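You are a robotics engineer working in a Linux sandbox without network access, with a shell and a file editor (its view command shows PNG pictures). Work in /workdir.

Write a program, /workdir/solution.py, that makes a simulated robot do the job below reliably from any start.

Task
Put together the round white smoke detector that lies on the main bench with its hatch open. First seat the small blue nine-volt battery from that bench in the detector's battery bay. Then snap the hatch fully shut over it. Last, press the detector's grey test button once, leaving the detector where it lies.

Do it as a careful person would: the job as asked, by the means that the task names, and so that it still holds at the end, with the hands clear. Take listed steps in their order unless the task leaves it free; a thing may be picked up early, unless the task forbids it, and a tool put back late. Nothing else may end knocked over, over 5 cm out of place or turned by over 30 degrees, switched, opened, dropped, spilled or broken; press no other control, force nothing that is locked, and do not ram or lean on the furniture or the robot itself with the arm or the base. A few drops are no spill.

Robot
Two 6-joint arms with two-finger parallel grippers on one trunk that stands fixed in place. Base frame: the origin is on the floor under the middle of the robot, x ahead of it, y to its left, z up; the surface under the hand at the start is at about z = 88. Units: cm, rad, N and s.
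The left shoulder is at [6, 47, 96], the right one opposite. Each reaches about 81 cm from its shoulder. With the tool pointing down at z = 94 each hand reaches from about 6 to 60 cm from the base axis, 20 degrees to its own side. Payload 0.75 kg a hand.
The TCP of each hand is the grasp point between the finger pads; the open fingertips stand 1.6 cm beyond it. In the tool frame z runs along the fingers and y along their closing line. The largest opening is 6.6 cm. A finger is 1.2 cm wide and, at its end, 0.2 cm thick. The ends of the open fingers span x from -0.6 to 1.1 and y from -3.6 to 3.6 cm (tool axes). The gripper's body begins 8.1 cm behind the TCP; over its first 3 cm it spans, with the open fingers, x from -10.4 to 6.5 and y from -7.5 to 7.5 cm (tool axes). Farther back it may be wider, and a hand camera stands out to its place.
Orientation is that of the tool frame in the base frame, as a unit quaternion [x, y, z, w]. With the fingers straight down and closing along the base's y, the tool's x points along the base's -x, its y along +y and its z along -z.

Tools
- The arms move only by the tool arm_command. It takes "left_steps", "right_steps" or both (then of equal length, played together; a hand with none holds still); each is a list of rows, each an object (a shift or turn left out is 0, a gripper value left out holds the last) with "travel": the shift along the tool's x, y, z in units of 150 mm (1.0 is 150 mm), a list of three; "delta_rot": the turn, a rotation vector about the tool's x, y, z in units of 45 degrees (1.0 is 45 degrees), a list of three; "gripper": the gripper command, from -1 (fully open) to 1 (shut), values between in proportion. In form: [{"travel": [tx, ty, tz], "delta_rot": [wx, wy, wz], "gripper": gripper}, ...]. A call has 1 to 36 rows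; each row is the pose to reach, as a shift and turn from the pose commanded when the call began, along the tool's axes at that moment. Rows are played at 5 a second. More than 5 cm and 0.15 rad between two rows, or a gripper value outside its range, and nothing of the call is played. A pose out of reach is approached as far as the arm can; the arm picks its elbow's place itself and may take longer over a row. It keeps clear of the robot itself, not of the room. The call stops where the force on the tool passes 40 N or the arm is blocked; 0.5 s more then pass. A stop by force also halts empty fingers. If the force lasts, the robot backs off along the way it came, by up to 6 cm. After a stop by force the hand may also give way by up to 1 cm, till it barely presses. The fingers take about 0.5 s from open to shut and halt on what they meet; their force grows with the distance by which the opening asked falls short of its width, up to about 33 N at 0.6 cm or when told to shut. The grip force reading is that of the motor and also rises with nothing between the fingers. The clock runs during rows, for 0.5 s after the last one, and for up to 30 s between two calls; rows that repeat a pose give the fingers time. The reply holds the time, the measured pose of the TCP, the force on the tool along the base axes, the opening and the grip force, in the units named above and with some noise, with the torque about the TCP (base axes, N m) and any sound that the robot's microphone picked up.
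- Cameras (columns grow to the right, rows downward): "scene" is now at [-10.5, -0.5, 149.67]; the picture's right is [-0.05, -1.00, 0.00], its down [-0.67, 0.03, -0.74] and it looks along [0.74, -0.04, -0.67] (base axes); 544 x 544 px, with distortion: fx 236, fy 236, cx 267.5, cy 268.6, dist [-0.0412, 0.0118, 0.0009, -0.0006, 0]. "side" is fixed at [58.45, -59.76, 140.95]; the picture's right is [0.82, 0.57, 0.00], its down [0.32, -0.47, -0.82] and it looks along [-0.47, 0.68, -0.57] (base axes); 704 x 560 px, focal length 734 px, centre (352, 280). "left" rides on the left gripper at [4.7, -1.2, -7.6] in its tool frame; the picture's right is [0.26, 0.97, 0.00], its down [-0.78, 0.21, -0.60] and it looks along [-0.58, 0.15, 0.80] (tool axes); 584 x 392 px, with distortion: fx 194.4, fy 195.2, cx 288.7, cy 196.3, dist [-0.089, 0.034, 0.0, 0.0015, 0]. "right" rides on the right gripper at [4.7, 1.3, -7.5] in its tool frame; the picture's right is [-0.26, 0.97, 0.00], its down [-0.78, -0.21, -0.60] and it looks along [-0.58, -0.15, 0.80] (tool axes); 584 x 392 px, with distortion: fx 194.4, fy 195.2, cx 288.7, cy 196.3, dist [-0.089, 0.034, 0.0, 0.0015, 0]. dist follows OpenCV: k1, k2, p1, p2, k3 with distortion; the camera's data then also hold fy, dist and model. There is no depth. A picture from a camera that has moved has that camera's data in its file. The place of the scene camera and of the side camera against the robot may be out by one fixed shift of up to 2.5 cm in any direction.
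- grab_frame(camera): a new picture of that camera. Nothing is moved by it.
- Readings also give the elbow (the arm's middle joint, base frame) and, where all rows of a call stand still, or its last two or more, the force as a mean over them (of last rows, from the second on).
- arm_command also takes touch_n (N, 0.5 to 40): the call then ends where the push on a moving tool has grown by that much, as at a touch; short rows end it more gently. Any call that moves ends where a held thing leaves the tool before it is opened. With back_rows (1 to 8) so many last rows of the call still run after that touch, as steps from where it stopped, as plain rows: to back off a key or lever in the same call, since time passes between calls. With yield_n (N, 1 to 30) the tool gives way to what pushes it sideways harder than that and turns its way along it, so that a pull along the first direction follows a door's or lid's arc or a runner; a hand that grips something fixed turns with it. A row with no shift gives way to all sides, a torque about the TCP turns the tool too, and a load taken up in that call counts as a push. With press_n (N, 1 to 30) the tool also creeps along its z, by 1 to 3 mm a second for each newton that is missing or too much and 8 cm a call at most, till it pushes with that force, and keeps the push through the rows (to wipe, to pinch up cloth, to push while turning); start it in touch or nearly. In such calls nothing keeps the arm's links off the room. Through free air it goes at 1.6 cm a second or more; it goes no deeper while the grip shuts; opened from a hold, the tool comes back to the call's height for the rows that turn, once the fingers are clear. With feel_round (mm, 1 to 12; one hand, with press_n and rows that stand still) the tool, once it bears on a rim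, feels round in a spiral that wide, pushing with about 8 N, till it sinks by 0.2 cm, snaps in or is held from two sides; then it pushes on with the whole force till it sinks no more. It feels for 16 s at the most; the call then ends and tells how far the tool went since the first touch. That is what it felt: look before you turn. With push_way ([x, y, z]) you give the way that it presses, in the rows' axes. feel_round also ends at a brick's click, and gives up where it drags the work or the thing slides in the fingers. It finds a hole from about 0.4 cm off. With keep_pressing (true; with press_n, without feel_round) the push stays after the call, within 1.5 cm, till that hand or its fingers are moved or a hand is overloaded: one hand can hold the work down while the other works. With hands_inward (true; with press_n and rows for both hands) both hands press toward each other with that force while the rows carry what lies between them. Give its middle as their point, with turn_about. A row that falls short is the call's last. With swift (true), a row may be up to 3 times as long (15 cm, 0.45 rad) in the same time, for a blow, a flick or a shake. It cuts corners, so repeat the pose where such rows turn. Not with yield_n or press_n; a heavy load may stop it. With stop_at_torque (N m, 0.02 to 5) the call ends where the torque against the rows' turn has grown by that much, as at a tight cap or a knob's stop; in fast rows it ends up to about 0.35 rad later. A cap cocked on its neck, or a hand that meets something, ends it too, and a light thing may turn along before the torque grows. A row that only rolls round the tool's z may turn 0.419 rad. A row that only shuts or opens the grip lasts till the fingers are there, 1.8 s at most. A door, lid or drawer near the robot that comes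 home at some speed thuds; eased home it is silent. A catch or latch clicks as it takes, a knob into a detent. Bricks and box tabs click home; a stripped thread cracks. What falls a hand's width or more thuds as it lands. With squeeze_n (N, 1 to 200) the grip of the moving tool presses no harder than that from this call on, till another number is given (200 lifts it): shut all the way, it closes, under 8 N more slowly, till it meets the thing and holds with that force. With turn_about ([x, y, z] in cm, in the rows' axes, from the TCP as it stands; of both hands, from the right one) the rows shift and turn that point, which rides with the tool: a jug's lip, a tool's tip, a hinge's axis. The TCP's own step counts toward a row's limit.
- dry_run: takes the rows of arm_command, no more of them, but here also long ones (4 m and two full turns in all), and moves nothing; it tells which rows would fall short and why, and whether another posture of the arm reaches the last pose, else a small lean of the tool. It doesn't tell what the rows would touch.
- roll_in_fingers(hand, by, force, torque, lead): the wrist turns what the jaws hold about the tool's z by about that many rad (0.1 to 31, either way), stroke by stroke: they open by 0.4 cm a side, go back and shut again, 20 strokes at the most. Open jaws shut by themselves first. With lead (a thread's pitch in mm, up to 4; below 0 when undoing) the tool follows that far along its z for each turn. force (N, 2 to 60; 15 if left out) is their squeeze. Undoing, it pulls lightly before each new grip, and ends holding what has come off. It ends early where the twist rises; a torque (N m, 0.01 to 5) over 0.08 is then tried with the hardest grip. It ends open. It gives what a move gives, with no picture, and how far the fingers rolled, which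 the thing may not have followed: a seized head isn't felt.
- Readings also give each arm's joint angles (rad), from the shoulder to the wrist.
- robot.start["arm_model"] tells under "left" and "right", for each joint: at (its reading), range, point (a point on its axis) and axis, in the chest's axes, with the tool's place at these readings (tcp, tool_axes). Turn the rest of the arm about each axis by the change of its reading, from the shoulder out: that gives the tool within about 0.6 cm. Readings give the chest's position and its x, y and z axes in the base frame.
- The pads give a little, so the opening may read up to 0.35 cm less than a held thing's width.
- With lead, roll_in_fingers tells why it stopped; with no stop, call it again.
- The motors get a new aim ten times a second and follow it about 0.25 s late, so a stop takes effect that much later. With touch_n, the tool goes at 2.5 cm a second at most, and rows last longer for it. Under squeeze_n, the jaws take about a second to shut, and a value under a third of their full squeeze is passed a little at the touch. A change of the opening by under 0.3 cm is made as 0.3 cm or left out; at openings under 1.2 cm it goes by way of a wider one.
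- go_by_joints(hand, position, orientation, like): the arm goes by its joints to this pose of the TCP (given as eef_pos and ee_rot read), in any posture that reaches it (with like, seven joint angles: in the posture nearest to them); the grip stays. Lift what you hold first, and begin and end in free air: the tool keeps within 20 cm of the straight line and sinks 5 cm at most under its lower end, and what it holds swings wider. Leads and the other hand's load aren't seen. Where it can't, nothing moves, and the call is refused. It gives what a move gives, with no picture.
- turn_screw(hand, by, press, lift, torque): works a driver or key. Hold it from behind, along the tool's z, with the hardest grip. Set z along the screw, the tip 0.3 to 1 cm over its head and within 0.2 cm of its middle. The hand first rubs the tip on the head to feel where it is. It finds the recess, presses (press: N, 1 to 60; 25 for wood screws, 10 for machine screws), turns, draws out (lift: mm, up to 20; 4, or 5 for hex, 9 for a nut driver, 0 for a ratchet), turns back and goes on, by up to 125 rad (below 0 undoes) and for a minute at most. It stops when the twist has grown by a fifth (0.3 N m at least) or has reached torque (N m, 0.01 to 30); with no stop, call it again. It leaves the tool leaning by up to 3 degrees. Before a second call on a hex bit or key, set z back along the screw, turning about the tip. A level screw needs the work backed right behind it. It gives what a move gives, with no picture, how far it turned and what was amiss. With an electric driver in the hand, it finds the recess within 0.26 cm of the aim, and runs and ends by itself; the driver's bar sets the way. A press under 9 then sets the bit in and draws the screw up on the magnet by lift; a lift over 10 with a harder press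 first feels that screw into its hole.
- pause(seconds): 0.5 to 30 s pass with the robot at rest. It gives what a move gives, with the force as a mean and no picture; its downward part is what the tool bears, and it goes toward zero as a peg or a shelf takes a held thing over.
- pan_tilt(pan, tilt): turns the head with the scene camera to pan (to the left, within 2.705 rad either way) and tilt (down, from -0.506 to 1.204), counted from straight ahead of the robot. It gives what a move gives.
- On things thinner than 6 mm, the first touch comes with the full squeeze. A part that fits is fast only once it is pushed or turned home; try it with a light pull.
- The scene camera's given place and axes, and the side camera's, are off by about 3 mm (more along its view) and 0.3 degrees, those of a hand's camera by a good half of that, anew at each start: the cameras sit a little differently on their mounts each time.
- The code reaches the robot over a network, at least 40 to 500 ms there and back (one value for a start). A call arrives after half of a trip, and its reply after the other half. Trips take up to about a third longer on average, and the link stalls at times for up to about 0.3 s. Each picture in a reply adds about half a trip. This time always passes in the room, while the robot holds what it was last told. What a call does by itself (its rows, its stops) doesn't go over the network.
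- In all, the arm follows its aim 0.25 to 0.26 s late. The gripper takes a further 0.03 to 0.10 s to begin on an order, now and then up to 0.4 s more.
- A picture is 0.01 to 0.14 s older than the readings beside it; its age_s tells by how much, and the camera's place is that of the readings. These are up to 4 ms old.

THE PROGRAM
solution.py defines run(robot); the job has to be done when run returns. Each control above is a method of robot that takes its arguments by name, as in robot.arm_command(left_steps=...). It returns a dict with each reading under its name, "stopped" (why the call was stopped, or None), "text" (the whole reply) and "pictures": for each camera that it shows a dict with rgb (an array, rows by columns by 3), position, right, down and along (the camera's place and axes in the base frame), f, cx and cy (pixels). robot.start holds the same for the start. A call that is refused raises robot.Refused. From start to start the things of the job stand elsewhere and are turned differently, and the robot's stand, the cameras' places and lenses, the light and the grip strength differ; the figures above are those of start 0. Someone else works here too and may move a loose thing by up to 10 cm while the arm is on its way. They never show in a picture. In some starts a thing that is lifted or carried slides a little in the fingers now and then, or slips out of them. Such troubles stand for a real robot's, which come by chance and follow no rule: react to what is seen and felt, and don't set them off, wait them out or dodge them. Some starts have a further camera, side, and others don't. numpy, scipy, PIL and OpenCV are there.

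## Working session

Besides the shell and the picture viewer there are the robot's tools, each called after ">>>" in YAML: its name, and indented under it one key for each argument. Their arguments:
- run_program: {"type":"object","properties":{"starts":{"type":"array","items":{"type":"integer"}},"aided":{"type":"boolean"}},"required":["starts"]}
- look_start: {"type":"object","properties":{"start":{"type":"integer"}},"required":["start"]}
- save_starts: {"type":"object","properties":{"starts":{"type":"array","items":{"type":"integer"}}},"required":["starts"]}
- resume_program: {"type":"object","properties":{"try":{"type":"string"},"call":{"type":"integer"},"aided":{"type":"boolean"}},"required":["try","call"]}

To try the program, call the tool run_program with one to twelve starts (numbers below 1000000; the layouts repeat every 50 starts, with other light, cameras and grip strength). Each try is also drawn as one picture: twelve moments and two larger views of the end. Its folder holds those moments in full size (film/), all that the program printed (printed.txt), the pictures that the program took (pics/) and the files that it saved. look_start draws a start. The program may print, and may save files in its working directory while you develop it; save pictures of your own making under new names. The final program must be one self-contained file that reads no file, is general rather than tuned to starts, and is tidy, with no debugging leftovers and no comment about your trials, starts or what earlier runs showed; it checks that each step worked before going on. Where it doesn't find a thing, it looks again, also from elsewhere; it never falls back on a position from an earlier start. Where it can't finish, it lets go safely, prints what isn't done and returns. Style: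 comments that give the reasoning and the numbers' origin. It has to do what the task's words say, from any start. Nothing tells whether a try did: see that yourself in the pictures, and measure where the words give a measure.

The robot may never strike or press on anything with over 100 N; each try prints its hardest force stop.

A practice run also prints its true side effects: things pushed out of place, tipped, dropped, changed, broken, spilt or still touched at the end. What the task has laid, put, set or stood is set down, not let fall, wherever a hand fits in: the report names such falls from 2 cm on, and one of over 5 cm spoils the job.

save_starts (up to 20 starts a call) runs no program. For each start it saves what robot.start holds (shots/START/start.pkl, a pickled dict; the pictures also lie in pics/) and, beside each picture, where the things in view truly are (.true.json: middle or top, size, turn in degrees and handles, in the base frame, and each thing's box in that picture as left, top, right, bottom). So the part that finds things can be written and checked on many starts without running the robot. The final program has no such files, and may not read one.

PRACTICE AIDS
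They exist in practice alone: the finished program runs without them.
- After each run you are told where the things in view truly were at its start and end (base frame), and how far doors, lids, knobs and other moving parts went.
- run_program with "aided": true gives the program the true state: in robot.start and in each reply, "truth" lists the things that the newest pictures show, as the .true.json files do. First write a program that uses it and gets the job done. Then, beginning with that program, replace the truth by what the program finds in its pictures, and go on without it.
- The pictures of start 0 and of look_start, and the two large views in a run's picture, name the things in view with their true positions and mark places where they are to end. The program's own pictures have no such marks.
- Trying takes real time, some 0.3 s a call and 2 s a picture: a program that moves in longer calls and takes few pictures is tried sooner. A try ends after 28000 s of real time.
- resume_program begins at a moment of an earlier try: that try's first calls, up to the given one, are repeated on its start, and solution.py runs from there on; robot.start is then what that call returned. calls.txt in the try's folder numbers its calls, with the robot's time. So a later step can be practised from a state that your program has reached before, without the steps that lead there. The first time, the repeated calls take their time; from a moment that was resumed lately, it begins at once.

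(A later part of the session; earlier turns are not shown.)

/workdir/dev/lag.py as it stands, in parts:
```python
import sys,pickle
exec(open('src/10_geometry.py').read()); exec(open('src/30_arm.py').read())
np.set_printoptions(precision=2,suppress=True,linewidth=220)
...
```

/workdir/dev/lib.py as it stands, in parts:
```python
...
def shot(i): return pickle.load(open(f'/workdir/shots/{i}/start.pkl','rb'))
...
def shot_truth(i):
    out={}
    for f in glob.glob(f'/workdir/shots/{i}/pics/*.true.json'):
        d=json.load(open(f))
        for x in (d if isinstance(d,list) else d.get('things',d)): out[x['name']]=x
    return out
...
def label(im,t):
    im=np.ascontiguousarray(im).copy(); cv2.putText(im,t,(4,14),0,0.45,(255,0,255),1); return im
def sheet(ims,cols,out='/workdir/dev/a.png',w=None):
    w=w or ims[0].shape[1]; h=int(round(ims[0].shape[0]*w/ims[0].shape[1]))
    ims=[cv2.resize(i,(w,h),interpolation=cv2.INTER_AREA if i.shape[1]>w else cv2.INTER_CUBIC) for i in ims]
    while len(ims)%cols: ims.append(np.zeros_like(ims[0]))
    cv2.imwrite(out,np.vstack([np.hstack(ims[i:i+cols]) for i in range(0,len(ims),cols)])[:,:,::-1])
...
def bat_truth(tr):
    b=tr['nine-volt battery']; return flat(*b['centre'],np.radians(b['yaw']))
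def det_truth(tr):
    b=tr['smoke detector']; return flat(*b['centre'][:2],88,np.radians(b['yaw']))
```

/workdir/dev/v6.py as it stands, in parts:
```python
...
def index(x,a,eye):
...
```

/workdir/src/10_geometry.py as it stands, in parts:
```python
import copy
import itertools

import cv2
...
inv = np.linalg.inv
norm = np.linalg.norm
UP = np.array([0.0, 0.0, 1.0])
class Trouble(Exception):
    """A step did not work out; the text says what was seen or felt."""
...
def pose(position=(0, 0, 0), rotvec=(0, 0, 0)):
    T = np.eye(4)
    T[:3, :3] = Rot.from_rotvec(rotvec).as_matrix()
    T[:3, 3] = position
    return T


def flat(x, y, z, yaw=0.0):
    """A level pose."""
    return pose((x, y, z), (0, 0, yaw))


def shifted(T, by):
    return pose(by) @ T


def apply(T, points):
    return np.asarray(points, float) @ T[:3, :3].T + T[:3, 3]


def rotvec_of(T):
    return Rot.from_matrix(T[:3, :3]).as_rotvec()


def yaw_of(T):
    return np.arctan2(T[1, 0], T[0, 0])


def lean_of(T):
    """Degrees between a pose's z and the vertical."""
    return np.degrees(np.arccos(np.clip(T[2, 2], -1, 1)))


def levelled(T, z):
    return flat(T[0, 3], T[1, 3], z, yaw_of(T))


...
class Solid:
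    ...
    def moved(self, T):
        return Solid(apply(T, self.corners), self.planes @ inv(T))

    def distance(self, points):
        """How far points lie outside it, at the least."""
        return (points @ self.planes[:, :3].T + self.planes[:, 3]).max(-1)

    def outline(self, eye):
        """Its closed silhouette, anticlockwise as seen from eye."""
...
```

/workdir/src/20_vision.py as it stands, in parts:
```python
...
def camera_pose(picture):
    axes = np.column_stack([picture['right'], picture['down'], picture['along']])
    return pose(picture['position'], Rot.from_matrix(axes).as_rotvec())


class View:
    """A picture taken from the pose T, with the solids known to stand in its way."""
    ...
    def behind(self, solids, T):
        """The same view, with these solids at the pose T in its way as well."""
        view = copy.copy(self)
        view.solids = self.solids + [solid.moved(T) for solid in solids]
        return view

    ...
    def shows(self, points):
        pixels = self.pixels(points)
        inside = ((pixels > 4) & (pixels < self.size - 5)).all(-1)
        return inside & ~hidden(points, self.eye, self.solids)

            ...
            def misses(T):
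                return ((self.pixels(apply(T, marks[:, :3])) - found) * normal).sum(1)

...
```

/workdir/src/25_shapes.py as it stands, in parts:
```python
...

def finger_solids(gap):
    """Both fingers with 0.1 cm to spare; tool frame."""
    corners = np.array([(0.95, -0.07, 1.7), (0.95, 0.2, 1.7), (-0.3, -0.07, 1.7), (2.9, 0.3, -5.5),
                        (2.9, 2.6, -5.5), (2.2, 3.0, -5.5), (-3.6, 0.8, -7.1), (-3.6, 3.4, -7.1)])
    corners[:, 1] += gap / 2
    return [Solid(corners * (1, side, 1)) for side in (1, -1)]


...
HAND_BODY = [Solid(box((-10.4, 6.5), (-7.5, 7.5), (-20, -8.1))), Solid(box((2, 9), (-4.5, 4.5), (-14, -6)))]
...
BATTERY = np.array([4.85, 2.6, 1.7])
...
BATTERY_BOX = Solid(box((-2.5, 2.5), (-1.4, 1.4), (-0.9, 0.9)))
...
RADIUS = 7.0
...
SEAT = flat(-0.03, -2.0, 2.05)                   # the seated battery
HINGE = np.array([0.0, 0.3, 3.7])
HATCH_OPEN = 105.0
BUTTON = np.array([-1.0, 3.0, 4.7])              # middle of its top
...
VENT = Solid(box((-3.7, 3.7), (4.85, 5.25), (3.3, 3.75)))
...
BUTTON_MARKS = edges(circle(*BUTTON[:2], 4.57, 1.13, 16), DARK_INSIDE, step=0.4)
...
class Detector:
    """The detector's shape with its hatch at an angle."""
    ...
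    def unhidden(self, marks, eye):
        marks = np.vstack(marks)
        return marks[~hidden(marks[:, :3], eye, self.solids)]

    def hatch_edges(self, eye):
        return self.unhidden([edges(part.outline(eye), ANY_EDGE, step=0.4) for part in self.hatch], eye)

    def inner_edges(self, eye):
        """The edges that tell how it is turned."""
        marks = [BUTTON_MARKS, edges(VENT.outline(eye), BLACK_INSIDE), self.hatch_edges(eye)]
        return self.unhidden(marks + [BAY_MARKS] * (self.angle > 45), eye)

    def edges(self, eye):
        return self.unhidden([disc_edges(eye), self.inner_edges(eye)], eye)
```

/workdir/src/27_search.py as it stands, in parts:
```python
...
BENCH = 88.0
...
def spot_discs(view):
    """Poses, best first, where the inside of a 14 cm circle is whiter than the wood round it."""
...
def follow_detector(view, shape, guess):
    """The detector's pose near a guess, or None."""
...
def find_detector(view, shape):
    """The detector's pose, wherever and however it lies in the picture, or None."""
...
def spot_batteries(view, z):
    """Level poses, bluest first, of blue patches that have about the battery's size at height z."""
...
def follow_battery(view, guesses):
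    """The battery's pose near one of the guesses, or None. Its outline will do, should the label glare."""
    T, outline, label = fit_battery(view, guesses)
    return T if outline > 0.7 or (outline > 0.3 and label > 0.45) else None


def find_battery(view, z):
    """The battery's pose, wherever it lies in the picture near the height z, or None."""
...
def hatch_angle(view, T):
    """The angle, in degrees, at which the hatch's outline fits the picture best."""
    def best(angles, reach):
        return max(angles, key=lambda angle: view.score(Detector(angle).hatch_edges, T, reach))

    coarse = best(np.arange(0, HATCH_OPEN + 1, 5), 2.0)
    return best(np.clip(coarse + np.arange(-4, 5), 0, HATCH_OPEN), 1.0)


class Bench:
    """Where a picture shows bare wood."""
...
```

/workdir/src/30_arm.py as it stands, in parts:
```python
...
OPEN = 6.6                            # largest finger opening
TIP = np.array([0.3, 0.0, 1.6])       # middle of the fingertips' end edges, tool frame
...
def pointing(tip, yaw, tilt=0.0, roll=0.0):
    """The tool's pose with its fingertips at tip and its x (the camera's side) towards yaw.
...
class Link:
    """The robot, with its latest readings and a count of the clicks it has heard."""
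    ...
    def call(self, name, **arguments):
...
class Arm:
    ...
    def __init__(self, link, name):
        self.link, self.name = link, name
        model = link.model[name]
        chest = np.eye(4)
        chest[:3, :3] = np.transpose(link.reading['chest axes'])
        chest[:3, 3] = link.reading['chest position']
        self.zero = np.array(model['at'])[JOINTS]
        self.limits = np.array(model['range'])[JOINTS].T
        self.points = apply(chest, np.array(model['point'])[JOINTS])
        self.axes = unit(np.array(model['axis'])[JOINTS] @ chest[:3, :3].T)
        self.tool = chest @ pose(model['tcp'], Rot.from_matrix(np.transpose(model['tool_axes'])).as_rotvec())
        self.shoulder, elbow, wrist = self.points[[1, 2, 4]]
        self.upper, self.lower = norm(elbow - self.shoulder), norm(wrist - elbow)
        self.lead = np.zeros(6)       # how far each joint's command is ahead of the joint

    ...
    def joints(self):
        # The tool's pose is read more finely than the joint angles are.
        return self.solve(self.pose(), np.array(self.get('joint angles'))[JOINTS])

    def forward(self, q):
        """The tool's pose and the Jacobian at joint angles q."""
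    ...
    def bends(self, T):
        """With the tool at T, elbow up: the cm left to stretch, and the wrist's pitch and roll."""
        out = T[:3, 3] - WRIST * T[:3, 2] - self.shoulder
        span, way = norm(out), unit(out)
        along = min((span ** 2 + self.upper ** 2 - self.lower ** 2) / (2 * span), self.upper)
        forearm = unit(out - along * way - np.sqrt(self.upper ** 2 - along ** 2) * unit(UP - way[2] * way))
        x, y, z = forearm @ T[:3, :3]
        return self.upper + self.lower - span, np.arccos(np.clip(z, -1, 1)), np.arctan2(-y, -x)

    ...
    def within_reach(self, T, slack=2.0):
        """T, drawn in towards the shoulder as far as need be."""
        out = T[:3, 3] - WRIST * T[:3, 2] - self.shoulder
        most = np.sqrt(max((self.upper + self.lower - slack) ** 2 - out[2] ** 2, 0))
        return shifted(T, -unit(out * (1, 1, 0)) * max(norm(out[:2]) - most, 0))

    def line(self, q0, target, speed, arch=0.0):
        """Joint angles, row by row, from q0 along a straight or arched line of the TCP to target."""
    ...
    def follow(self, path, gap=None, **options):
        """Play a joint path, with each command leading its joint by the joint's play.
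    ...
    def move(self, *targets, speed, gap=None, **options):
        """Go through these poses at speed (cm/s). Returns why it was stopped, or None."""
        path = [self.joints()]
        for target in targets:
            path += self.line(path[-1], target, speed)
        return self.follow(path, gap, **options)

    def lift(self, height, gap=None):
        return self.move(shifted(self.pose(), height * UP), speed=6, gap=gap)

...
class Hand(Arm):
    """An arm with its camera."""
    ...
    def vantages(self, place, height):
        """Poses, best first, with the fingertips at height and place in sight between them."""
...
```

```bash
cd /workdir; python3 - <<'EOF'
p='src/30_arm.py'; s=open(p).read()
s=s.replace('''        self.lead = np.zeros(6) ''','''        self.handed = -np.sign(self.axes[5] @ self.tool[:3, 2])     # the wrists count their roll opposite ways
        self.lead = np.zeros(6) ''')
s=s.replace("np.arctan2(-y, -x)","np.arctan2(-y, -x) * self.handed")
open(p,'w').write(s)
p='src/27_search.py'; s=open(p).read()
s=s.replace('''    def best(angles, reach):
        return max(angles, key=lambda angle: view.score(Detector(angle).hatch_edges, T, reach))

    coarse = best(np.arange(0, HATCH_OPEN + 1, 5), 2.0)
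    return best(np.clip(coarse + np.arange(-4, 5), 0, HATCH_OPEN), 1.0)
''','''    def score(angle, reach):
        # The tab counts as much as the plate, whose shut outline is also that of the bay's walls.
        shape = Detector(angle)
        return sum(view.score(lambda eye: shape.part_edges(part, eye), T, reach) for part in shape.hatch)

    coarse = max(np.arange(0, HATCH_OPEN + 1, 5), key=lambda angle: score(angle, 2.0))
    return max(np.clip(coarse + np.arange(-4, 5), 0, HATCH_OPEN), key=lambda angle: score(angle, 1.0))
''')
open(p,'w').write(s)
p='src/25_shapes.py'; s=open(p).read()
s=s.replace('''    def hatch_edges(self, eye):
        return self.unhidden([edges(part.outline(eye), ANY_EDGE, step=0.4) for part in self.hatch], eye)
''','''    def part_edges(self, part, eye):
        return self.unhidden([edges(part.outline(eye), ANY_EDGE, step=0.3)], eye)
''')
s=s.replace('''        marks = [BUTTON_MARKS, edges(VENT.outline(eye), BLACK_INSIDE), self.hatch_edges(eye)]
''','''        marks = [BUTTON_MARKS, edges(VENT.outline(eye), BLACK_INSIDE)]
        marks += [self.part_edges(part, eye) for part in self.hatch]
''')
open(p,'w').write(s)
EOF
cat > src/40_job.py <<'EOF'


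# ---------------------------------------------------------------------------
# The job
#
# One hand works at a time. The things' poses are kept as that hand last saw
# them, so that the errors of its readings cancel when it goes for them; the
# last centimetres are always steered by a fresh picture.
# ---------------------------------------------------------------------------

CLEAR = 14.0                          # over the bench: the open hatch's 10.5 cm and some air
HEAD_POSES = ((0.0, 0.95), (-0.5, 0.8), (0.5, 0.8))
SWEEP = [np.array([x, y, BENCH]) for y in (-15, 15, -40, 40) for x in (32, 48)]

# A grip is the tool's pose in the battery's frame, with the width between the pads.
# The bay leaves no room for fingers, and the open hatch none for a hand over it, so the
# battery goes in held by its ends, with the hand leaning back from the hatch.
BAY_GRIPS = [(pointing((0, 0, 0), 90, tilt), BATTERY[0]) for tilt in (25, 33)]
BENCH_GRIPS = [(pointing((0, 0, 0), yaw, tilt), BATTERY[0] if yaw % 180 else BATTERY[1])
               for yaw in (0, 180, 90, 270) for tilt in (0, 14, 27, -14)]

# The battery's way in, in the detector's frame. Lengthwise it is midway between the end
# walls; at the last pose its underside is 0.3 cm inside the rim, just over the springs.
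BEFORE_BAY = flat(0.4, -9.5, 3.8)
OVER_RIM = flat(0.4, -7.0, 5.3)
OVER_BAY = flat(0.4, -2.0, 5.0)
IN_BAY = flat(0.4, -2.0, 4.15)
# Let go there, it drops at its plain end, and its studs come to rest on the springs.
ON_SPRINGS = pose((0.6, -2.0, 3.1), (0, np.radians(-28), 0))


def opening(width):
    return min(width + 2.4, OPEN)


def differs(A, B, cm, degrees):
    """Whether two poses are farther apart than that."""
    return norm(A[:3, 3] - B[:3, 3]) > cm or np.degrees(norm(rotvec_of(inv(A) @ B))) > degrees


class Job:
    def __init__(self, robot):
        self.link = Link(robot)
        self.hands = [Hand(self.link, name) for name in ('left', 'right')]
        self.hand = None                          # the one at work
        self.shape = Detector(HATCH_OPEN)
        self.detector = flat(0, 0, BENCH)
        self.battery = None
        self.held = None                          # the battery in the tool's frame, while it is gripped
        self.scene = self.bench = None            # the head's picture, and the bare wood in it
        self.disc = None                          # where the head sees the detector
        self.misses = []                          # grips that have failed

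    # ----- Getting about -----

    def level(self):
        """The bench's height."""
        return self.detector[2, 3]

    def clearance(self, T, gap, load=()):
        """The room between the detector and a hand at T; the fingers need 1 cm less than the rest."""
        points = apply(inv(T) @ self.detector, self.shape.points)
        return min([solid.distance(points).min() for solid in [*HAND_BODY, *load]]
                   + [solid.distance(points).min() + 1 for solid in finger_solids(gap)])

    def margin(self, hand, T, gap):
        """By how many cm a pose has more than 2 cm of reach and 1.2 cm of room to spare."""
        ease = hand.ease(T) - 2.0
        return ease if ease < -2 else min(ease, self.clearance(T, gap) - 1.2)

    def go(self, *targets, speed, gap=None):
        """A move that should meet nothing."""
        stopped = self.hand.move(*targets, speed=speed, gap=gap)
        if stopped:
            raise Trouble(f'the {self.hand.name} hand was stopped: {stopped}')

    def fly(self, target, gap=OPEN):
        """Take the empty hand to a high pose, over the top of everything."""
        here = self.hand.pose()
        low = self.level() + CLEAR - apply(here, TIP)[2]
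        if low > 1:
            self.go(self.hand.within_reach(shifted(here, low * UP)), speed=15)
        self.go(self.hand.within_reach(target), speed=20, gap=gap)

    def park(self):
        """Draw the working hand back to its own side, out of the head's view of the bench."""
        if self.hand:
            self.fly(pointing((24, 0.7 * self.hand.shoulder[1], BENCH + 18), 180))
            self.hand = None

    def nearest(self, place):
        return min(self.hands, key=lambda hand: norm(place - hand.shoulder))

    # ----- Finding the things -----

    def survey(self, pan, tilt):
        self.park()
        self.link.call('pan_tilt', pan=pan, tilt=tilt)
        picture = self.link.picture('scene')
        self.scene = View(picture, camera_pose(picture))
        self.bench = Bench(self.scene)

    def from_scene(self, places):
        """Places that the head sees, as the working hand would: the detector links the two."""
        return places + self.detector[:3, 3] - self.disc

    def views(self, hand, place, count):
        """Pictures of a place by this hand, each from another side."""
        if hand is not self.hand:
            self.park()
            self.hand = hand
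        eyes = []
        for T in hand.vantages(place, self.level() + CLEAR):
            eye = (T @ hand.mount)[:3, 3]
            if len(eyes) < count and all(norm(eye - other) > 8 for other in eyes):
                eyes.append(eye)
                self.fly(T)
                yield hand.view()

    def inspect_detector(self, hand, place):
        """Have this hand find the detector at a place. What else is known moves along with it."""
        for view in self.views(hand, place + 3 * UP, 3):
            found = find_detector(view, self.shape)
            if found is not None:
                if self.battery is not None:
                    self.battery = shifted(self.battery, found[:3, 3] - place)
                self.detector = found
                return view
        return None

    def locate_detector(self):
        for head in HEAD_POSES:
            self.survey(*head)
            # The hand on the battery's side is needed first, so it may as well look first.
            patches = spot_batteries(self.scene, BENCH + 1)
            for disc in spot_discs(self.scene)[:2]:
                self.disc = np.r_[disc[:2, 3], BENCH]
                first = self.nearest((patches + [disc])[0][:3, 3])
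                for hand in sorted(self.hands, key=lambda hand: hand is not first):
                    if self.inspect_detector(hand, self.disc):
                        return
        for place in SWEEP:
            if self.inspect_detector(self.nearest(place), place):
                self.disc = self.detector[:3, 3]
                return
        raise Trouble('no smoke detector was found')

    def take_over(self, hand):
        """Put this hand to work; it has to see the detector for itself."""
        if hand is not self.hand and not self.inspect_detector(hand, self.detector[:3, 3]):
            self.battery = None
            self.locate_detector()

    def battery_places(self, last):
        """Where to look for the battery, the likeliest place first."""
        if last is None:
            yield from (self.from_scene(patch[:3, 3]) for patch in spot_batteries(self.scene, BENCH + 1)[:1])
        else:
            yield last[:3, 3]
        for head in HEAD_POSES:
            self.survey(*head)
            yield from (self.from_scene(patch[:3, 3]) for patch in spot_batteries(self.scene, BENCH + 1)[:2])
        yield apply(self.detector, SEAT[:3, 3])
        yield from SWEEP

    def locate_battery(self, last):
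        self.battery = None
        for place in self.battery_places(last):
            place = np.r_[place[:2], self.level() + 1]
            if not (self.hand and self.hand.vantages(place, self.level() + CLEAR)):
                self.take_over(self.nearest(place))
            for view in self.views(self.hand, place, 2):
                self.see_detector(view)
                self.battery = find_battery(view.behind(self.shape.solids, self.detector), self.level() + 1.5)
                if self.battery is not None:
                    return
        raise Trouble('no battery was found')

    def see_detector(self, view):
        """Bring the detector's pose up to date, if enough of it shows."""
        if self.battery is not None:
            view = view.behind([BATTERY_BOX], self.battery)
        found = follow_detector(view, self.shape, self.detector)
        if found is not None:
            self.detector = found
        return found is not None

    def look(self, *guesses):
        """See the battery again, and say whether the detector was seen with it."""
        view = self.hand.view()
        if self.held is not None:
            self.battery = self.hand.pose() @ self.held
        both = self.see_detector(view)
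        view = view.behind(self.shape.solids, self.detector)
        found = follow_battery(view, [self.battery] + [self.detector @ guess for guess in guesses])
        if found is None:
            found = find_battery(view, self.battery[2, 3])
        if found is None:
            raise Trouble('the battery is not in sight')
        if self.held is not None:
            self.held = inv(self.hand.pose()) @ found
        elif not both and not differs(found, self.battery, 2.5, 15):
            # So small a change comes from the arm's readings, and holds for the detector too.
            self.detector = shifted(self.detector, found[:3, 3] - self.battery[:3, 3])
        self.battery = found
        return both

    # ----- Step 1: the battery -----

    def lying(self):
        """The battery's pose, levelled unless it clearly leans: a small lean is that of the camera."""
        return levelled(self.battery, self.battery[2, 3]) if lean_of(self.battery) < 10 else self.battery

    def best_way_in(self, battery):
        """The margin, hand and grip that best take the battery from this pose into the bay."""
        options = []
        for hand, (grip, width) in itertools.product(self.hands, BAY_GRIPS):
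            margin = hand.ease(self.detector @ OVER_BAY @ grip) - 1.0
            if margin > -1:
                margin = min(margin, self.margin(hand, battery @ grip, OPEN), 2.0)
            options.append((margin - self.doubt(hand, grip), hand, (grip, width)))
        return max(options, key=lambda option: option[0])

    def doubt(self, hand, grip):
        """The extra margin wanted for a hand that hasn't seen the things yet, or a grip that has failed."""
        return 0.7 * (hand is not self.hand) + sum(hand is h and grip is g for h, g in self.misses)

    def spots(self):
        """Bare places near the detector where the battery can be put down."""
        places = self.from_scene(self.bench.spots(room=5.0)) + BATTERY[2] / 2 * UP
        away = norm(places - self.detector[:3, 3], axis=1)
        return places[(away > RADIUS + 4) & (away < 24)]

    def plan(self):
        """The hand, grip and goal of the next move; the goal None is the bay.

        Where no hand can take the battery straight there, one first lays it where, and
        turned so that, one can.
        """
        battery = self.lying()
        margin, hand, grip = self.best_way_in(battery)
        if margin > 0:
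            return hand, grip, None
        options = [(margin, hand, grip, None)]
        goals = [flat(*place, yaw) for place in self.spots() for yaw in np.radians(np.arange(0, 360, 20))]
        goals = [(self.best_way_in(goal), goal) for goal in goals]
        for hand, (grip, width) in itertools.product(self.hands, BENCH_GRIPS):
            start = battery @ grip
            first = min(self.margin(hand, start, opening(width)), 2.0) - self.doubt(hand, grip)
            for (onward, next_hand, (next_grip, _)), goal in goals:
                if min(first, onward) > max(margin, -1.5):
                    least = min(first, onward, self.margin(hand, goal @ grip, opening(width)))
                    # Of equally safe moves take the short one, with little rolling of the wrists.
                    rolls = (hand.bends(goal @ grip)[2] - hand.bends(start)[2],
                             next_hand.bends(self.detector @ next_grip)[2] - next_hand.bends(goal @ next_grip)[2])
                    way = norm(goal[:3, 3] - battery[:3, 3]) + 2 * norm(goal[:3, 3] - self.detector[:3, 3])
                    effort = 0.01 * way + 0.1 * np.abs(rolls).sum() + 0.05 * width + 0.01 * (180 - lean_of(grip))
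                    options.append((least + 1.5 - effort, hand, (grip, width), goal))
        score, hand, grip, goal = max(options, key=lambda option: option[0])
        if score < -1.5:
            raise Trouble('no hand can get at the battery and on to the bay')
        return hand, grip, goal

    def pick(self, grip, width):
        """Come down on the battery in stages, with a look at each, and lift it."""
        hand, gap = self.hand, opening(width)
        target = self.lying() @ grip
        self.fly(shifted(target, (self.level() + CLEAR - self.battery[2, 3]) * UP), gap)
        for height, speed, leeway in ((3.0, 12, 3.0), (0.0, 5, 1.5), (None, 3, 1.2)):
            self.look()
            before, target = target, self.lying() @ grip
            if differs(before, target, leeway, 20) or self.margin(hand, target, gap) < -1.5:
                raise Trouble('the battery is not where it was')
            # Within 0.25 cm, the closing fingers centre it by themselves.
            if height is not None or differs(hand.pose(), target, 0.25, 6):
                self.go(shifted(target, (height or 0) * UP), speed=speed)
        hand.grip(0)
        if abs(hand.gap() - width) > 0.45:
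            self.misses.append((hand, grip))
            raise Trouble(f'the fingers shut to {hand.gap():.1f} cm, not on {width} cm')
        self.held = inv(hand.pose()) @ self.battery
        self.carry(shifted(self.battery, 2.5 * UP), speed=6)

    def carry(self, *goals, speed):
        """Take the held battery through these poses; see that it is still held, and how."""
        hand, width = self.hand, self.hand.gap()
        targets = [goal @ inv(self.held) for goal in goals]
        if any(hand.ease(target) < 0 for target in targets):
            raise Trouble('the hand cannot reach on with the battery as it is held')
        if differs(hand.pose(), targets[-1], 9, 25):
            # Keep low, but arch as high as it takes to swing past the detector.
            load = [BATTERY_BOX.moved(self.held)]
            for arch in (0, 2, 5, 11):
                path = [hand.joints()] + hand.line(hand.joints(), targets[-1], speed, arch)
                room = [self.clearance(hand.forward(q)[0], width, load) for q in path]
                if min(room) >= min(1.8, room[0] - 0.2, room[-1] - 0.2):
                    break
            stopped = hand.follow(path)
        else:
            stopped = hand.move(*targets, speed=speed)
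        self.battery = hand.pose() @ self.held
        if hand.gap() < width - 0.8:
            self.held = None
            raise Trouble('the battery has slipped from the fingers')
        if stopped:
            raise Trouble(f'the {hand.name} hand was stopped: {stopped}')
        return self.look()

    def release(self, gap):
        self.battery = self.hand.pose() @ self.held
        self.hand.grip(gap)
        self.held = None

    def set_down(self, goal):
        self.carry(shifted(goal, 2.5 * UP), speed=10)
        # Aim a little into the bench; the soft arm makes that a push of a few newtons.
        goal = levelled(goal, self.level() + BATTERY[2] / 2 - 0.3)
        self.hand.move(goal @ inv(self.held), speed=3)
        self.release(opening(self.hand.gap()))
        self.hand.lift(3)
        self.look()

    def insert(self):
        """Steer the battery into the bay's mouth by pictures that show both, and let it go there."""
        self.carry(self.detector @ BEFORE_BAY, speed=10)
        goals = [OVER_RIM, OVER_BAY]
        for _ in range(10):
            if self.clearance(self.detector @ goals[-1] @ inv(self.held), OPEN) < 0.8:
                raise Trouble('the battery has turned too far in the fingers')
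            both = self.carry(*[self.detector @ goal for goal in goals], speed=4)
            at = inv(self.detector @ IN_BAY) @ self.battery
            along, across, high = np.abs(at[0, 3]), np.abs(at[1, 3]), at[2, 3]
            # The bay is 0.4 cm wider than the battery; a turn takes up room at its ends.
            across += abs(yaw_of(at)) * BATTERY[0] / 2
            if both and along < 0.35 and across < 0.3 and high < 0.2:
                self.release(self.hand.gap() + 0.6)
                self.hand.lift(2.5)
                self.look(ON_SPRINGS, SEAT)
                return
            goals = [IN_BAY if both and along < 0.25 and across < 0.2 else OVER_BAY]
        raise Trouble('the battery would not go into the bay')

    def let_go(self):
        """After a trouble: put the battery down if it is held, and get the fingers clear."""
        if self.held is not None:
            with contextlib.suppress(Trouble):
                self.carry(shifted(self.battery, 1.5 * UP), speed=4)
                places = [place for place in self.spots()
                          if self.margin(self.hand, self.hand.pose() @ pose() + 0, OPEN) > 0]
        if self.hand:
            self.hand.lift(3)

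    def stance(self, tips, tilts, room):
        """The most upright turn of the shut hand that takes its fingertips to all these places.

        They are in the detector's frame, as is the result. None if there is no such turn.
        """
        options = []
        for yaw, tilt, roll in itertools.product((90, 270), tilts, (0, 12, -12, 24, -24, 34, -34)):
            turn = pointing((0, 0, 0), yaw, tilt if yaw == 90 else -tilt, roll)
            poses = [self.detector @ pose(tip) @ turn for tip in tips]
            body = min(solid.distance(apply(inv(T) @ self.detector, self.shape.points)).min()
                       for T in poses for solid in HAND_BODY)
            ease = min(self.hand.ease(T) for T in poses)
            if body > room and ease > 0.7:
                options.append((min(ease, 3) * 12 - abs(roll) - abs(tilt - tilts[0]) - 30 * (yaw != 90), turn))
        return max(options, key=lambda option: option[0])[1] if options else None

    def poke(self, turn, *tips, speed):
        """Move the shut fingertips through places in the detector's frame."""
        return self.hand.move(*[self.detector @ pose(tip) @ turn for tip in tips], speed=speed, gap=0)

    def push_home(self, extra):
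        """Press the battery's high end down past the springs."""
        over, down = (1.5, -2, 5.8), (1.3, -2, 2.9 - extra)
        turn = self.stance([over, down], (22, 30), 1.0)
        if turn is None:
            raise Trouble('the hand cannot reach into the bay')
        self.poke(turn, over, speed=5)
        self.see_detector(self.hand.view())
        self.poke(turn, (1.5, -2, 4.8), down, speed=2.5)
        self.poke(turn, over, speed=5)
        self.go(self.detector @ pose((0, -3, 7.5)) @ turn, speed=6, gap=OPEN)
        self.look(SEAT, ON_SPRINGS)

    def seat_battery(self):
        last, pushes, lost = None, 0, True
        for _ in range(14):
            try:
                if lost:
                    self.locate_battery(last)
                    lost = False
                at = inv(self.detector) @ self.battery
                in_bay = abs(at[0, 3] - 0.3) < 1 and abs(at[1, 3] + 2) < 0.5 and at[2, 3] < 3.7 and at[0, 0] > 0.7
                if in_bay and at[2, 3] < SEAT[2, 3] + 0.35 and lean_of(at) < 9:
                    return
                if in_bay:
                    pushes += 1
                    self.push_home(0.6 * pushes)
                    continue
                hand, grip, goal = self.plan()
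                if hand is not self.hand:
                    self.take_over(hand)
                    lost = self.battery is None
                    continue
                self.pick(*grip)
                if goal is None:
                    self.insert()
                else:
                    self.set_down(goal)
            except Trouble as trouble:
                print(f'Trying again: {trouble}.')
                self.let_go()
                last, lost = self.battery, True
        raise Trouble('the battery would not be seated')

    # ----- Step 2: the hatch -----

    def sweep_hatch(self):
        """Hook the shut fingers behind the hatch and draw it forward, nearly shut."""
        # The arc is inside the plate's 5.35 cm; the way in passes 1.5 cm behind the tab.
        arc = [(HINGE[1] - 4.5 * np.cos(a), HINGE[2] + 4.5 * np.sin(a)) for a in np.radians(range(120, 15, -15))]
        for x in (0, -2.8, 2.8):
            tips = [(x, y, z) for y, z in [(-2, 12.0), (4.2, 12.0), (4.2, 7.6), *arc]]
            turn = self.stance(tips[1:], (0, 10), -np.inf)
            if turn is not None:
                break
        else:
            raise Trouble('the hand cannot reach behind the hatch')
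        self.go(self.hand.within_reach(shifted(self.hand.pose(), 5 * UP)), speed=10, gap=0)
        self.poke(turn, *tips[:2], speed=10)
        self.see_detector(self.hand.view())
        self.poke(turn, *tips[2:], speed=5)
        self.shape = Detector(20)

    def see_hatch(self):
        """The hatch's angle, seen from above."""
        turn = self.stance([(0, -2, 9)], (20, 10, 30), -np.inf)
        self.go(self.detector @ pose((0, -2, 9)) @ turn, speed=8, gap=OPEN)
        view = self.hand.view()
        self.see_detector(view)
        self.shape = Detector(hatch_angle(view, self.detector))
        self.see_detector(view)
        return self.shape.angle

    def shut_hatch(self):
        # The arm gives about 1 cm for 5 N, so aiming below the shut hatch sets the push.
        for depth in (1.5, 3.0, 4.5, 6.0):
            if self.shape.angle > 25:
                self.sweep_hatch()
            over, shut = np.array([0, -4.3, 6.0]), np.array([0, -4.3, 3.8])
            turn = self.stance([over, shut], (0, 10, 20), -np.inf)
            clicks = self.link.clicks
            self.poke(turn, over, shut - depth * UP, speed=3)
            self.poke(turn, over, speed=5)
            if self.see_hatch() < 5 and self.link.clicks > clicks:
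                return
        raise Trouble('the hatch did not click shut')

    # ----- Step 3: the button -----

    def press_button(self):
        turn = self.stance([BUTTON + 2 * UP, BUTTON], (10, 20), -np.inf)
        self.poke(turn, BUTTON + 2 * UP, speed=6)
        self.see_detector(self.hand.view())
        clicks = self.link.clicks
        # One press: the finger only ever goes deeper till the button clicks.
        for depth in (0.9, 1.7, 2.6, 3.6):
            self.poke(turn, BUTTON - depth * UP, speed=2.5)
            if self.link.clicks > clicks:
                break
        self.poke(turn, BUTTON + 3 * UP, speed=6)
        if self.link.clicks == clicks:
            raise Trouble('the test button did not click')

    def begin(self):
        for self.hand in self.hands:
            self.park()
        self.locate_detector()


def run(robot):
    job = Job(robot)
    job.begin()
    job.seat_battery()
    job.shut_hatch()
    job.press_button()
    job.park()
EOF
python3 - <<'EOF'
p='/workdir/src/40_job.py'; s=open(p).read()
a=s.index("        if self.held is not None:\n            with contextlib"); b=s.index("    def stance(")
s=s[:a]+'''        if self.held is not None:
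            with contextlib.suppress(Trouble):
                self.carry(shifted(self.battery, 1.5 * UP), speed=4)
                here, tool = self.battery[:3, 3], inv(self.held)
                goals = [flat(*place, yaw_of(self.battery)) for place in self.spots()]
                self.set_down(max(goals, default=self.battery, key=lambda goal: min(
                    self.margin(self.hand, goal @ tool, OPEN), 1) - 0.05 * norm(goal[:3, 3] - here)))
        if self.held is not None:
            self.release(OPEN)
        if self.hand:
            self.hand.lift(3)

'''+s[b:]
open(p,'w').write(s)
p='/workdir/src/10_geometry.py'; s=open(p).read()
s=s.replace("import copy\n","import contextlib\nimport copy\n",1)
open(p,'w').write(s)
p='/workdir/src/25_shapes.py'; s=open(p).read()
s=s.replace("def finger_solids(gap):","@functools.cache\ndef finger_solids(gap):")
open(p,'w').write(s)
p='/workdir/src/10_geometry.py'; s=open(p).read()
s=s.replace("import itertools\n","import functools\nimport itertools\n",1)
open(p,'w').write(s)
EOF
cat > dev/w5.py <<'EOF'
exec(open('/workdir/dev/lib.py').read())
def fake(i):
    s=shot(i); tr=shot_truth(i)
    class R:
        start=s; Refused=KeyError
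        def grab_frame(self,camera): return {'pictures':s['pictures']}
    j=Job(R()); p=s['pictures']['scene']; j.scene=View(p,camera_pose(p)); j.bench=Bench(j.scene)
    j.disc=np.r_[spot_discs(j.scene)[0][:2,3],88]; j.detector=det_truth(tr); j.battery=bat_truth(tr); j.hand=j.hands[1]
    return j,s
def gname(g): 
    T=g[0]; return 'yaw%4.0f tilt%3.0f w%.1f'%(np.degrees(yaw_of(T)),np.degrees(np.arcsin(T[2,0])),g[1])
if __name__=='__main__':
  ims=[]
  for i in range(40):
    j,s=fake(i); t=time.time()
    if i<12: ims.append(label(np.dstack([np.uint8(np.clip(j.bench.room*30,0,255)),np.uint8(j.bench.room>5)*120,np.uint8(j.bench.room>0)*90]).transpose(1,0,2)[::-1,::-1],str(i)))
    try:
        h,g,goal=j.plan()
    except Trouble as e: print(i,e,len(j.spots())); continue
    print(i,'%.1fs'%(time.time()-t),len(j.spots()),'det',j.detector[:2,3],'bat',j.battery[:2,3],'%4.0f'%np.degrees(yaw_of(j.battery)),'|',h.name,gname(g),'m %.1f'%j.margin(h,j.battery@g[0],opening(g[1])),end=' ')
    if goal is not None:
        m,h2,g2=j.best_way_in(goal)
        print('->',goal[:2,3]-j.detector[:2,3],'%4.0f'%np.degrees(yaw_of(goal)),'m %.1f'%j.margin(h,goal@g[0],opening(g[1])),'roll %.1f'%(h.bends(goal@g[0])[2]-h.bends(j.battery@g[0])[2]),h2.name,gname(g2),'%.1f'%m,end='')
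    print()
  sheet(ims,4,w=420)
EOF
python3 dev/w5.py
```

```text
0 0.0s 57 det [40.  0.] bat [ 29.1 -27.3] -115 | right yaw  90 tilt 25 w4.8 m 10.9 
1 0.0s 26 det [45.  0.] bat [ 40.6 -30.7]   88 | right yaw  90 tilt 25 w4.8 m 10.2 
2 0.0s 43 det [40.  0.] bat [ 46.6 -29.9]   50 | right yaw  90 tilt 25 w4.8 m 8.0 
3 0.0s 45 det [40.  5.] bat [ 41.9 -18.9]    9 | right yaw  90 tilt 33 w4.8 m 10.7 
4 0.0s 71 det [35.  5.] bat [ 36.5 -20.7]  -95 | right yaw  90 tilt 25 w4.8 m 8.0 
5 0.7s 41 det [40. 10.] bat [44.6 -1.1]   18 | right yaw  90 tilt 27 w4.8 m 2.0 -> [ -6.42 -11.76] -100 m 2.5 roll -3.4 left yaw  90 tilt 25 w4.8 1.3
6 2.4s 72 det [40. 15.] bat [ 29.5 -13.4]  -63 | right yaw   0 tilt  0 w2.6 m 7.7 -> [ -6.71 -15.72]  -80 m 1.5 roll 0.4 left yaw  90 tilt 25 w4.8 1.3
7 1.6s 38 det [45.  5.] bat [ 46.9 -12.6]   93 | right yaw   0 tilt  0 w2.6 m 3.1 -> [-10.67  -6.33] -100 m 1.6 roll -2.6 left yaw  90 tilt 25 w4.8 1.3
8 0.0s 32 det [40.  0.] bat [ 29.4 -15.3]  -53 | right yaw  90 tilt 25 w4.8 m 3.0 
9 0.0s 47 det [45.  5.] bat [ 36.7 -14.5]   29 | right yaw  90 tilt 33 w4.8 m 7.4 
10 0.0s 29 det [40.  0.] bat [ 38.6 -11.6] -110 | right yaw  90 tilt 25 w4.8 m 0.4 
11 1.4s 31 det [35. 10.] bat [43.6 -9.5]   99 | right yaw 180 tilt  0 w2.6 m 3.4 -> [ -6.91 -14.04] -140 m 2.4 roll -1.8 left yaw  90 tilt 25 w4.8 1.3
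12 0.0s 36 det [35.  0.] bat [ 38.2 -22.2]   38 | right yaw  90 tilt 25 w4.8 m 7.0 
13 0.0s 44 det [40.  0.] bat [ 43.9 -23.8]  177 | right yaw  90 tilt 25 w4.8 m 2.6 
14 1.3s 39 det [40. 10.] bat [ 34.3 -13.9] -110 | right yaw 180 tilt  0 w2.6 m 3.5 -> [ -7.97 -14.07] -100 m 1.5 roll -0.0 left yaw  90 tilt 25 w4.8 1.3
15 0.0s 46 det [40.  0.] bat [ 29.8 -12.6]  -53 | right yaw  90 tilt 25 w4.8 m 3.6 
16 1.5s 35 det [45.  5.] bat [32.5 -5.7] -174 | right yaw   0 tilt  0 w2.6 m 2.6 -> [-10.67 -17.79] -140 m 5.5 roll -0.7 left yaw  90 tilt 33 w4.8 1.3
17 1.7s 51 det [40. 15.] bat [ 41.7 -15.4]  -32 | right yaw 180 tilt  0 w2.6 m 8.7 -> [ -2.79 -16.07] -100 m 1.5 roll 1.4 left yaw  90 tilt 25 w4.8 1.3
18 0.0s 55 det [40.  5.] bat [ 35.  -15.4]  -18 | right yaw  90 tilt 33 w4.8 m 2.1 
19 1.3s 47 det [40. 10.] bat [36.7 -7.2]   77 | right yaw 180 tilt  0 w2.6 m 1.9 -> [-8.63 -8.54]  -60 m 1.7 roll 2.6 left yaw  90 tilt 25 w4.8 1.3
20 0.0s 35 det [35.  0.] bat [ 37.9 -18.6]   51 | right yaw  90 tilt 25 w4.8 m 4.7 
21 0.0s 45 det [35.  5.] bat [ 32.6 -15.5]   -4 | right yaw  90 tilt 25 w4.8 m 6.3 
22 1.5s 50 det [45. 10.] bat [ 44.1 -12.6]   91 | right yaw   0 tilt  0 w2.6 m 5.5 -> [ -8.61 -13.86] -120 m 1.6 roll -2.4 left yaw  90 tilt 25 w4.8 1.3
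23 1.4s 40 det [35. 10.] bat [ 36.9 -11.1]   12 | right yaw 180 tilt  0 w2.6 m 7.0 -> [ -5.94 -11.24]  -60 m 1.4 roll 1.5 left yaw  90 tilt 25 w4.8 1.3
24 0.0s 29 det [40.  5.] bat [ 36.  -10.6]   -4 | right yaw  90 tilt 33 w4.8 m 5.4 
25 0.0s 60 det [35.  5.] bat [ 42.3 -23.4] -110 | right yaw  90 tilt 25 w4.8 m 8.5 
26 0.8s 51 det [45. 10.] bat [49.5 -7. ]  -28 | right yaw -90 tilt-14 w4.8 m 2.4 -> [ -6.34 -11.48]  -80 m 1.8 roll 1.3 left yaw  90 tilt 33 w4.8 1.3
27 0.0s 31 det [40. 10.] bat [ 34.7 -14.4] -137 | left yaw  90 tilt 33 w4.8 m 1.1 
28 2.0s 44 det [35.  5.] bat [ 39.  -10.3]  164 | right yaw   0 tilt 14 w2.6 m 2.0 -> [-9.48 -8.63]  -60 m 2.2 roll -1.8 right yaw  90 tilt 25 w4.8 2.0
29 0.0s 41 det [40.  5.] bat [ 33.  -21.2] -110 | right yaw  90 tilt 33 w4.8 m 11.4 
30 0.0s 29 det [45.  0.] bat [ 51.3 -10.6]  -26 | right yaw  90 tilt 33 w4.8 m 1.9 
31 0.0s 52 det [35.  5.] bat [ 36.4 -25.2] -125 | right yaw  90 tilt 25 w4.8 m 8.3 
32 0.0s 47 det [35.  5.] bat [ 26.5 -15.5]   63 | right yaw  90 tilt 25 w4.8 m 7.4 
33 0.0s 23 det [45.  5.] bat [42.2 -8. ] -123 | right yaw  90 tilt 33 w4.8 m 0.9 
34 1.5s 51 det [45. 10.] bat [ 37.9 -20.7] -132 | right yaw   0 tilt  0 w2.6 m 8.7 -> [ -5.73 -15.51] -120 m 1.6 roll -0.0 left yaw  90 tilt 25 w4.8 1.3
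35 0.0s 50 det [45.  0.] bat [ 43.  -24.3]  -96 | right yaw  90 tilt 25 w4.8 m 6.9 
36 1.5s 47 det [40. 15.] bat [ 33.5 -14.2]  -88 | right yaw 180 tilt  0 w2.6 m 11.0 -> [ -2.66 -16.57]  -80 m 1.6 roll -0.0 left yaw  90 tilt 25 w4.8 1.3
37 0.0s 39 det [40.  5.] bat [ 27.  -17.8] -169 | right yaw  90 tilt 33 w4.8 m 2.2 
38 0.9s 35 det [35. 10.] bat [ 41.7 -15.5]  -19 | right yaw 180 tilt  0 w2.6 m 7.8 -> [ -5.05 -14.91]  -80 m 2.0 roll 1.4 left yaw  90 tilt 33 w4.8 1.3
39 0.0s 50 det [45.  0.] bat [ 49.2 -23.9]   63 | right yaw  90 tilt 25 w4.8 m 2.3 
```

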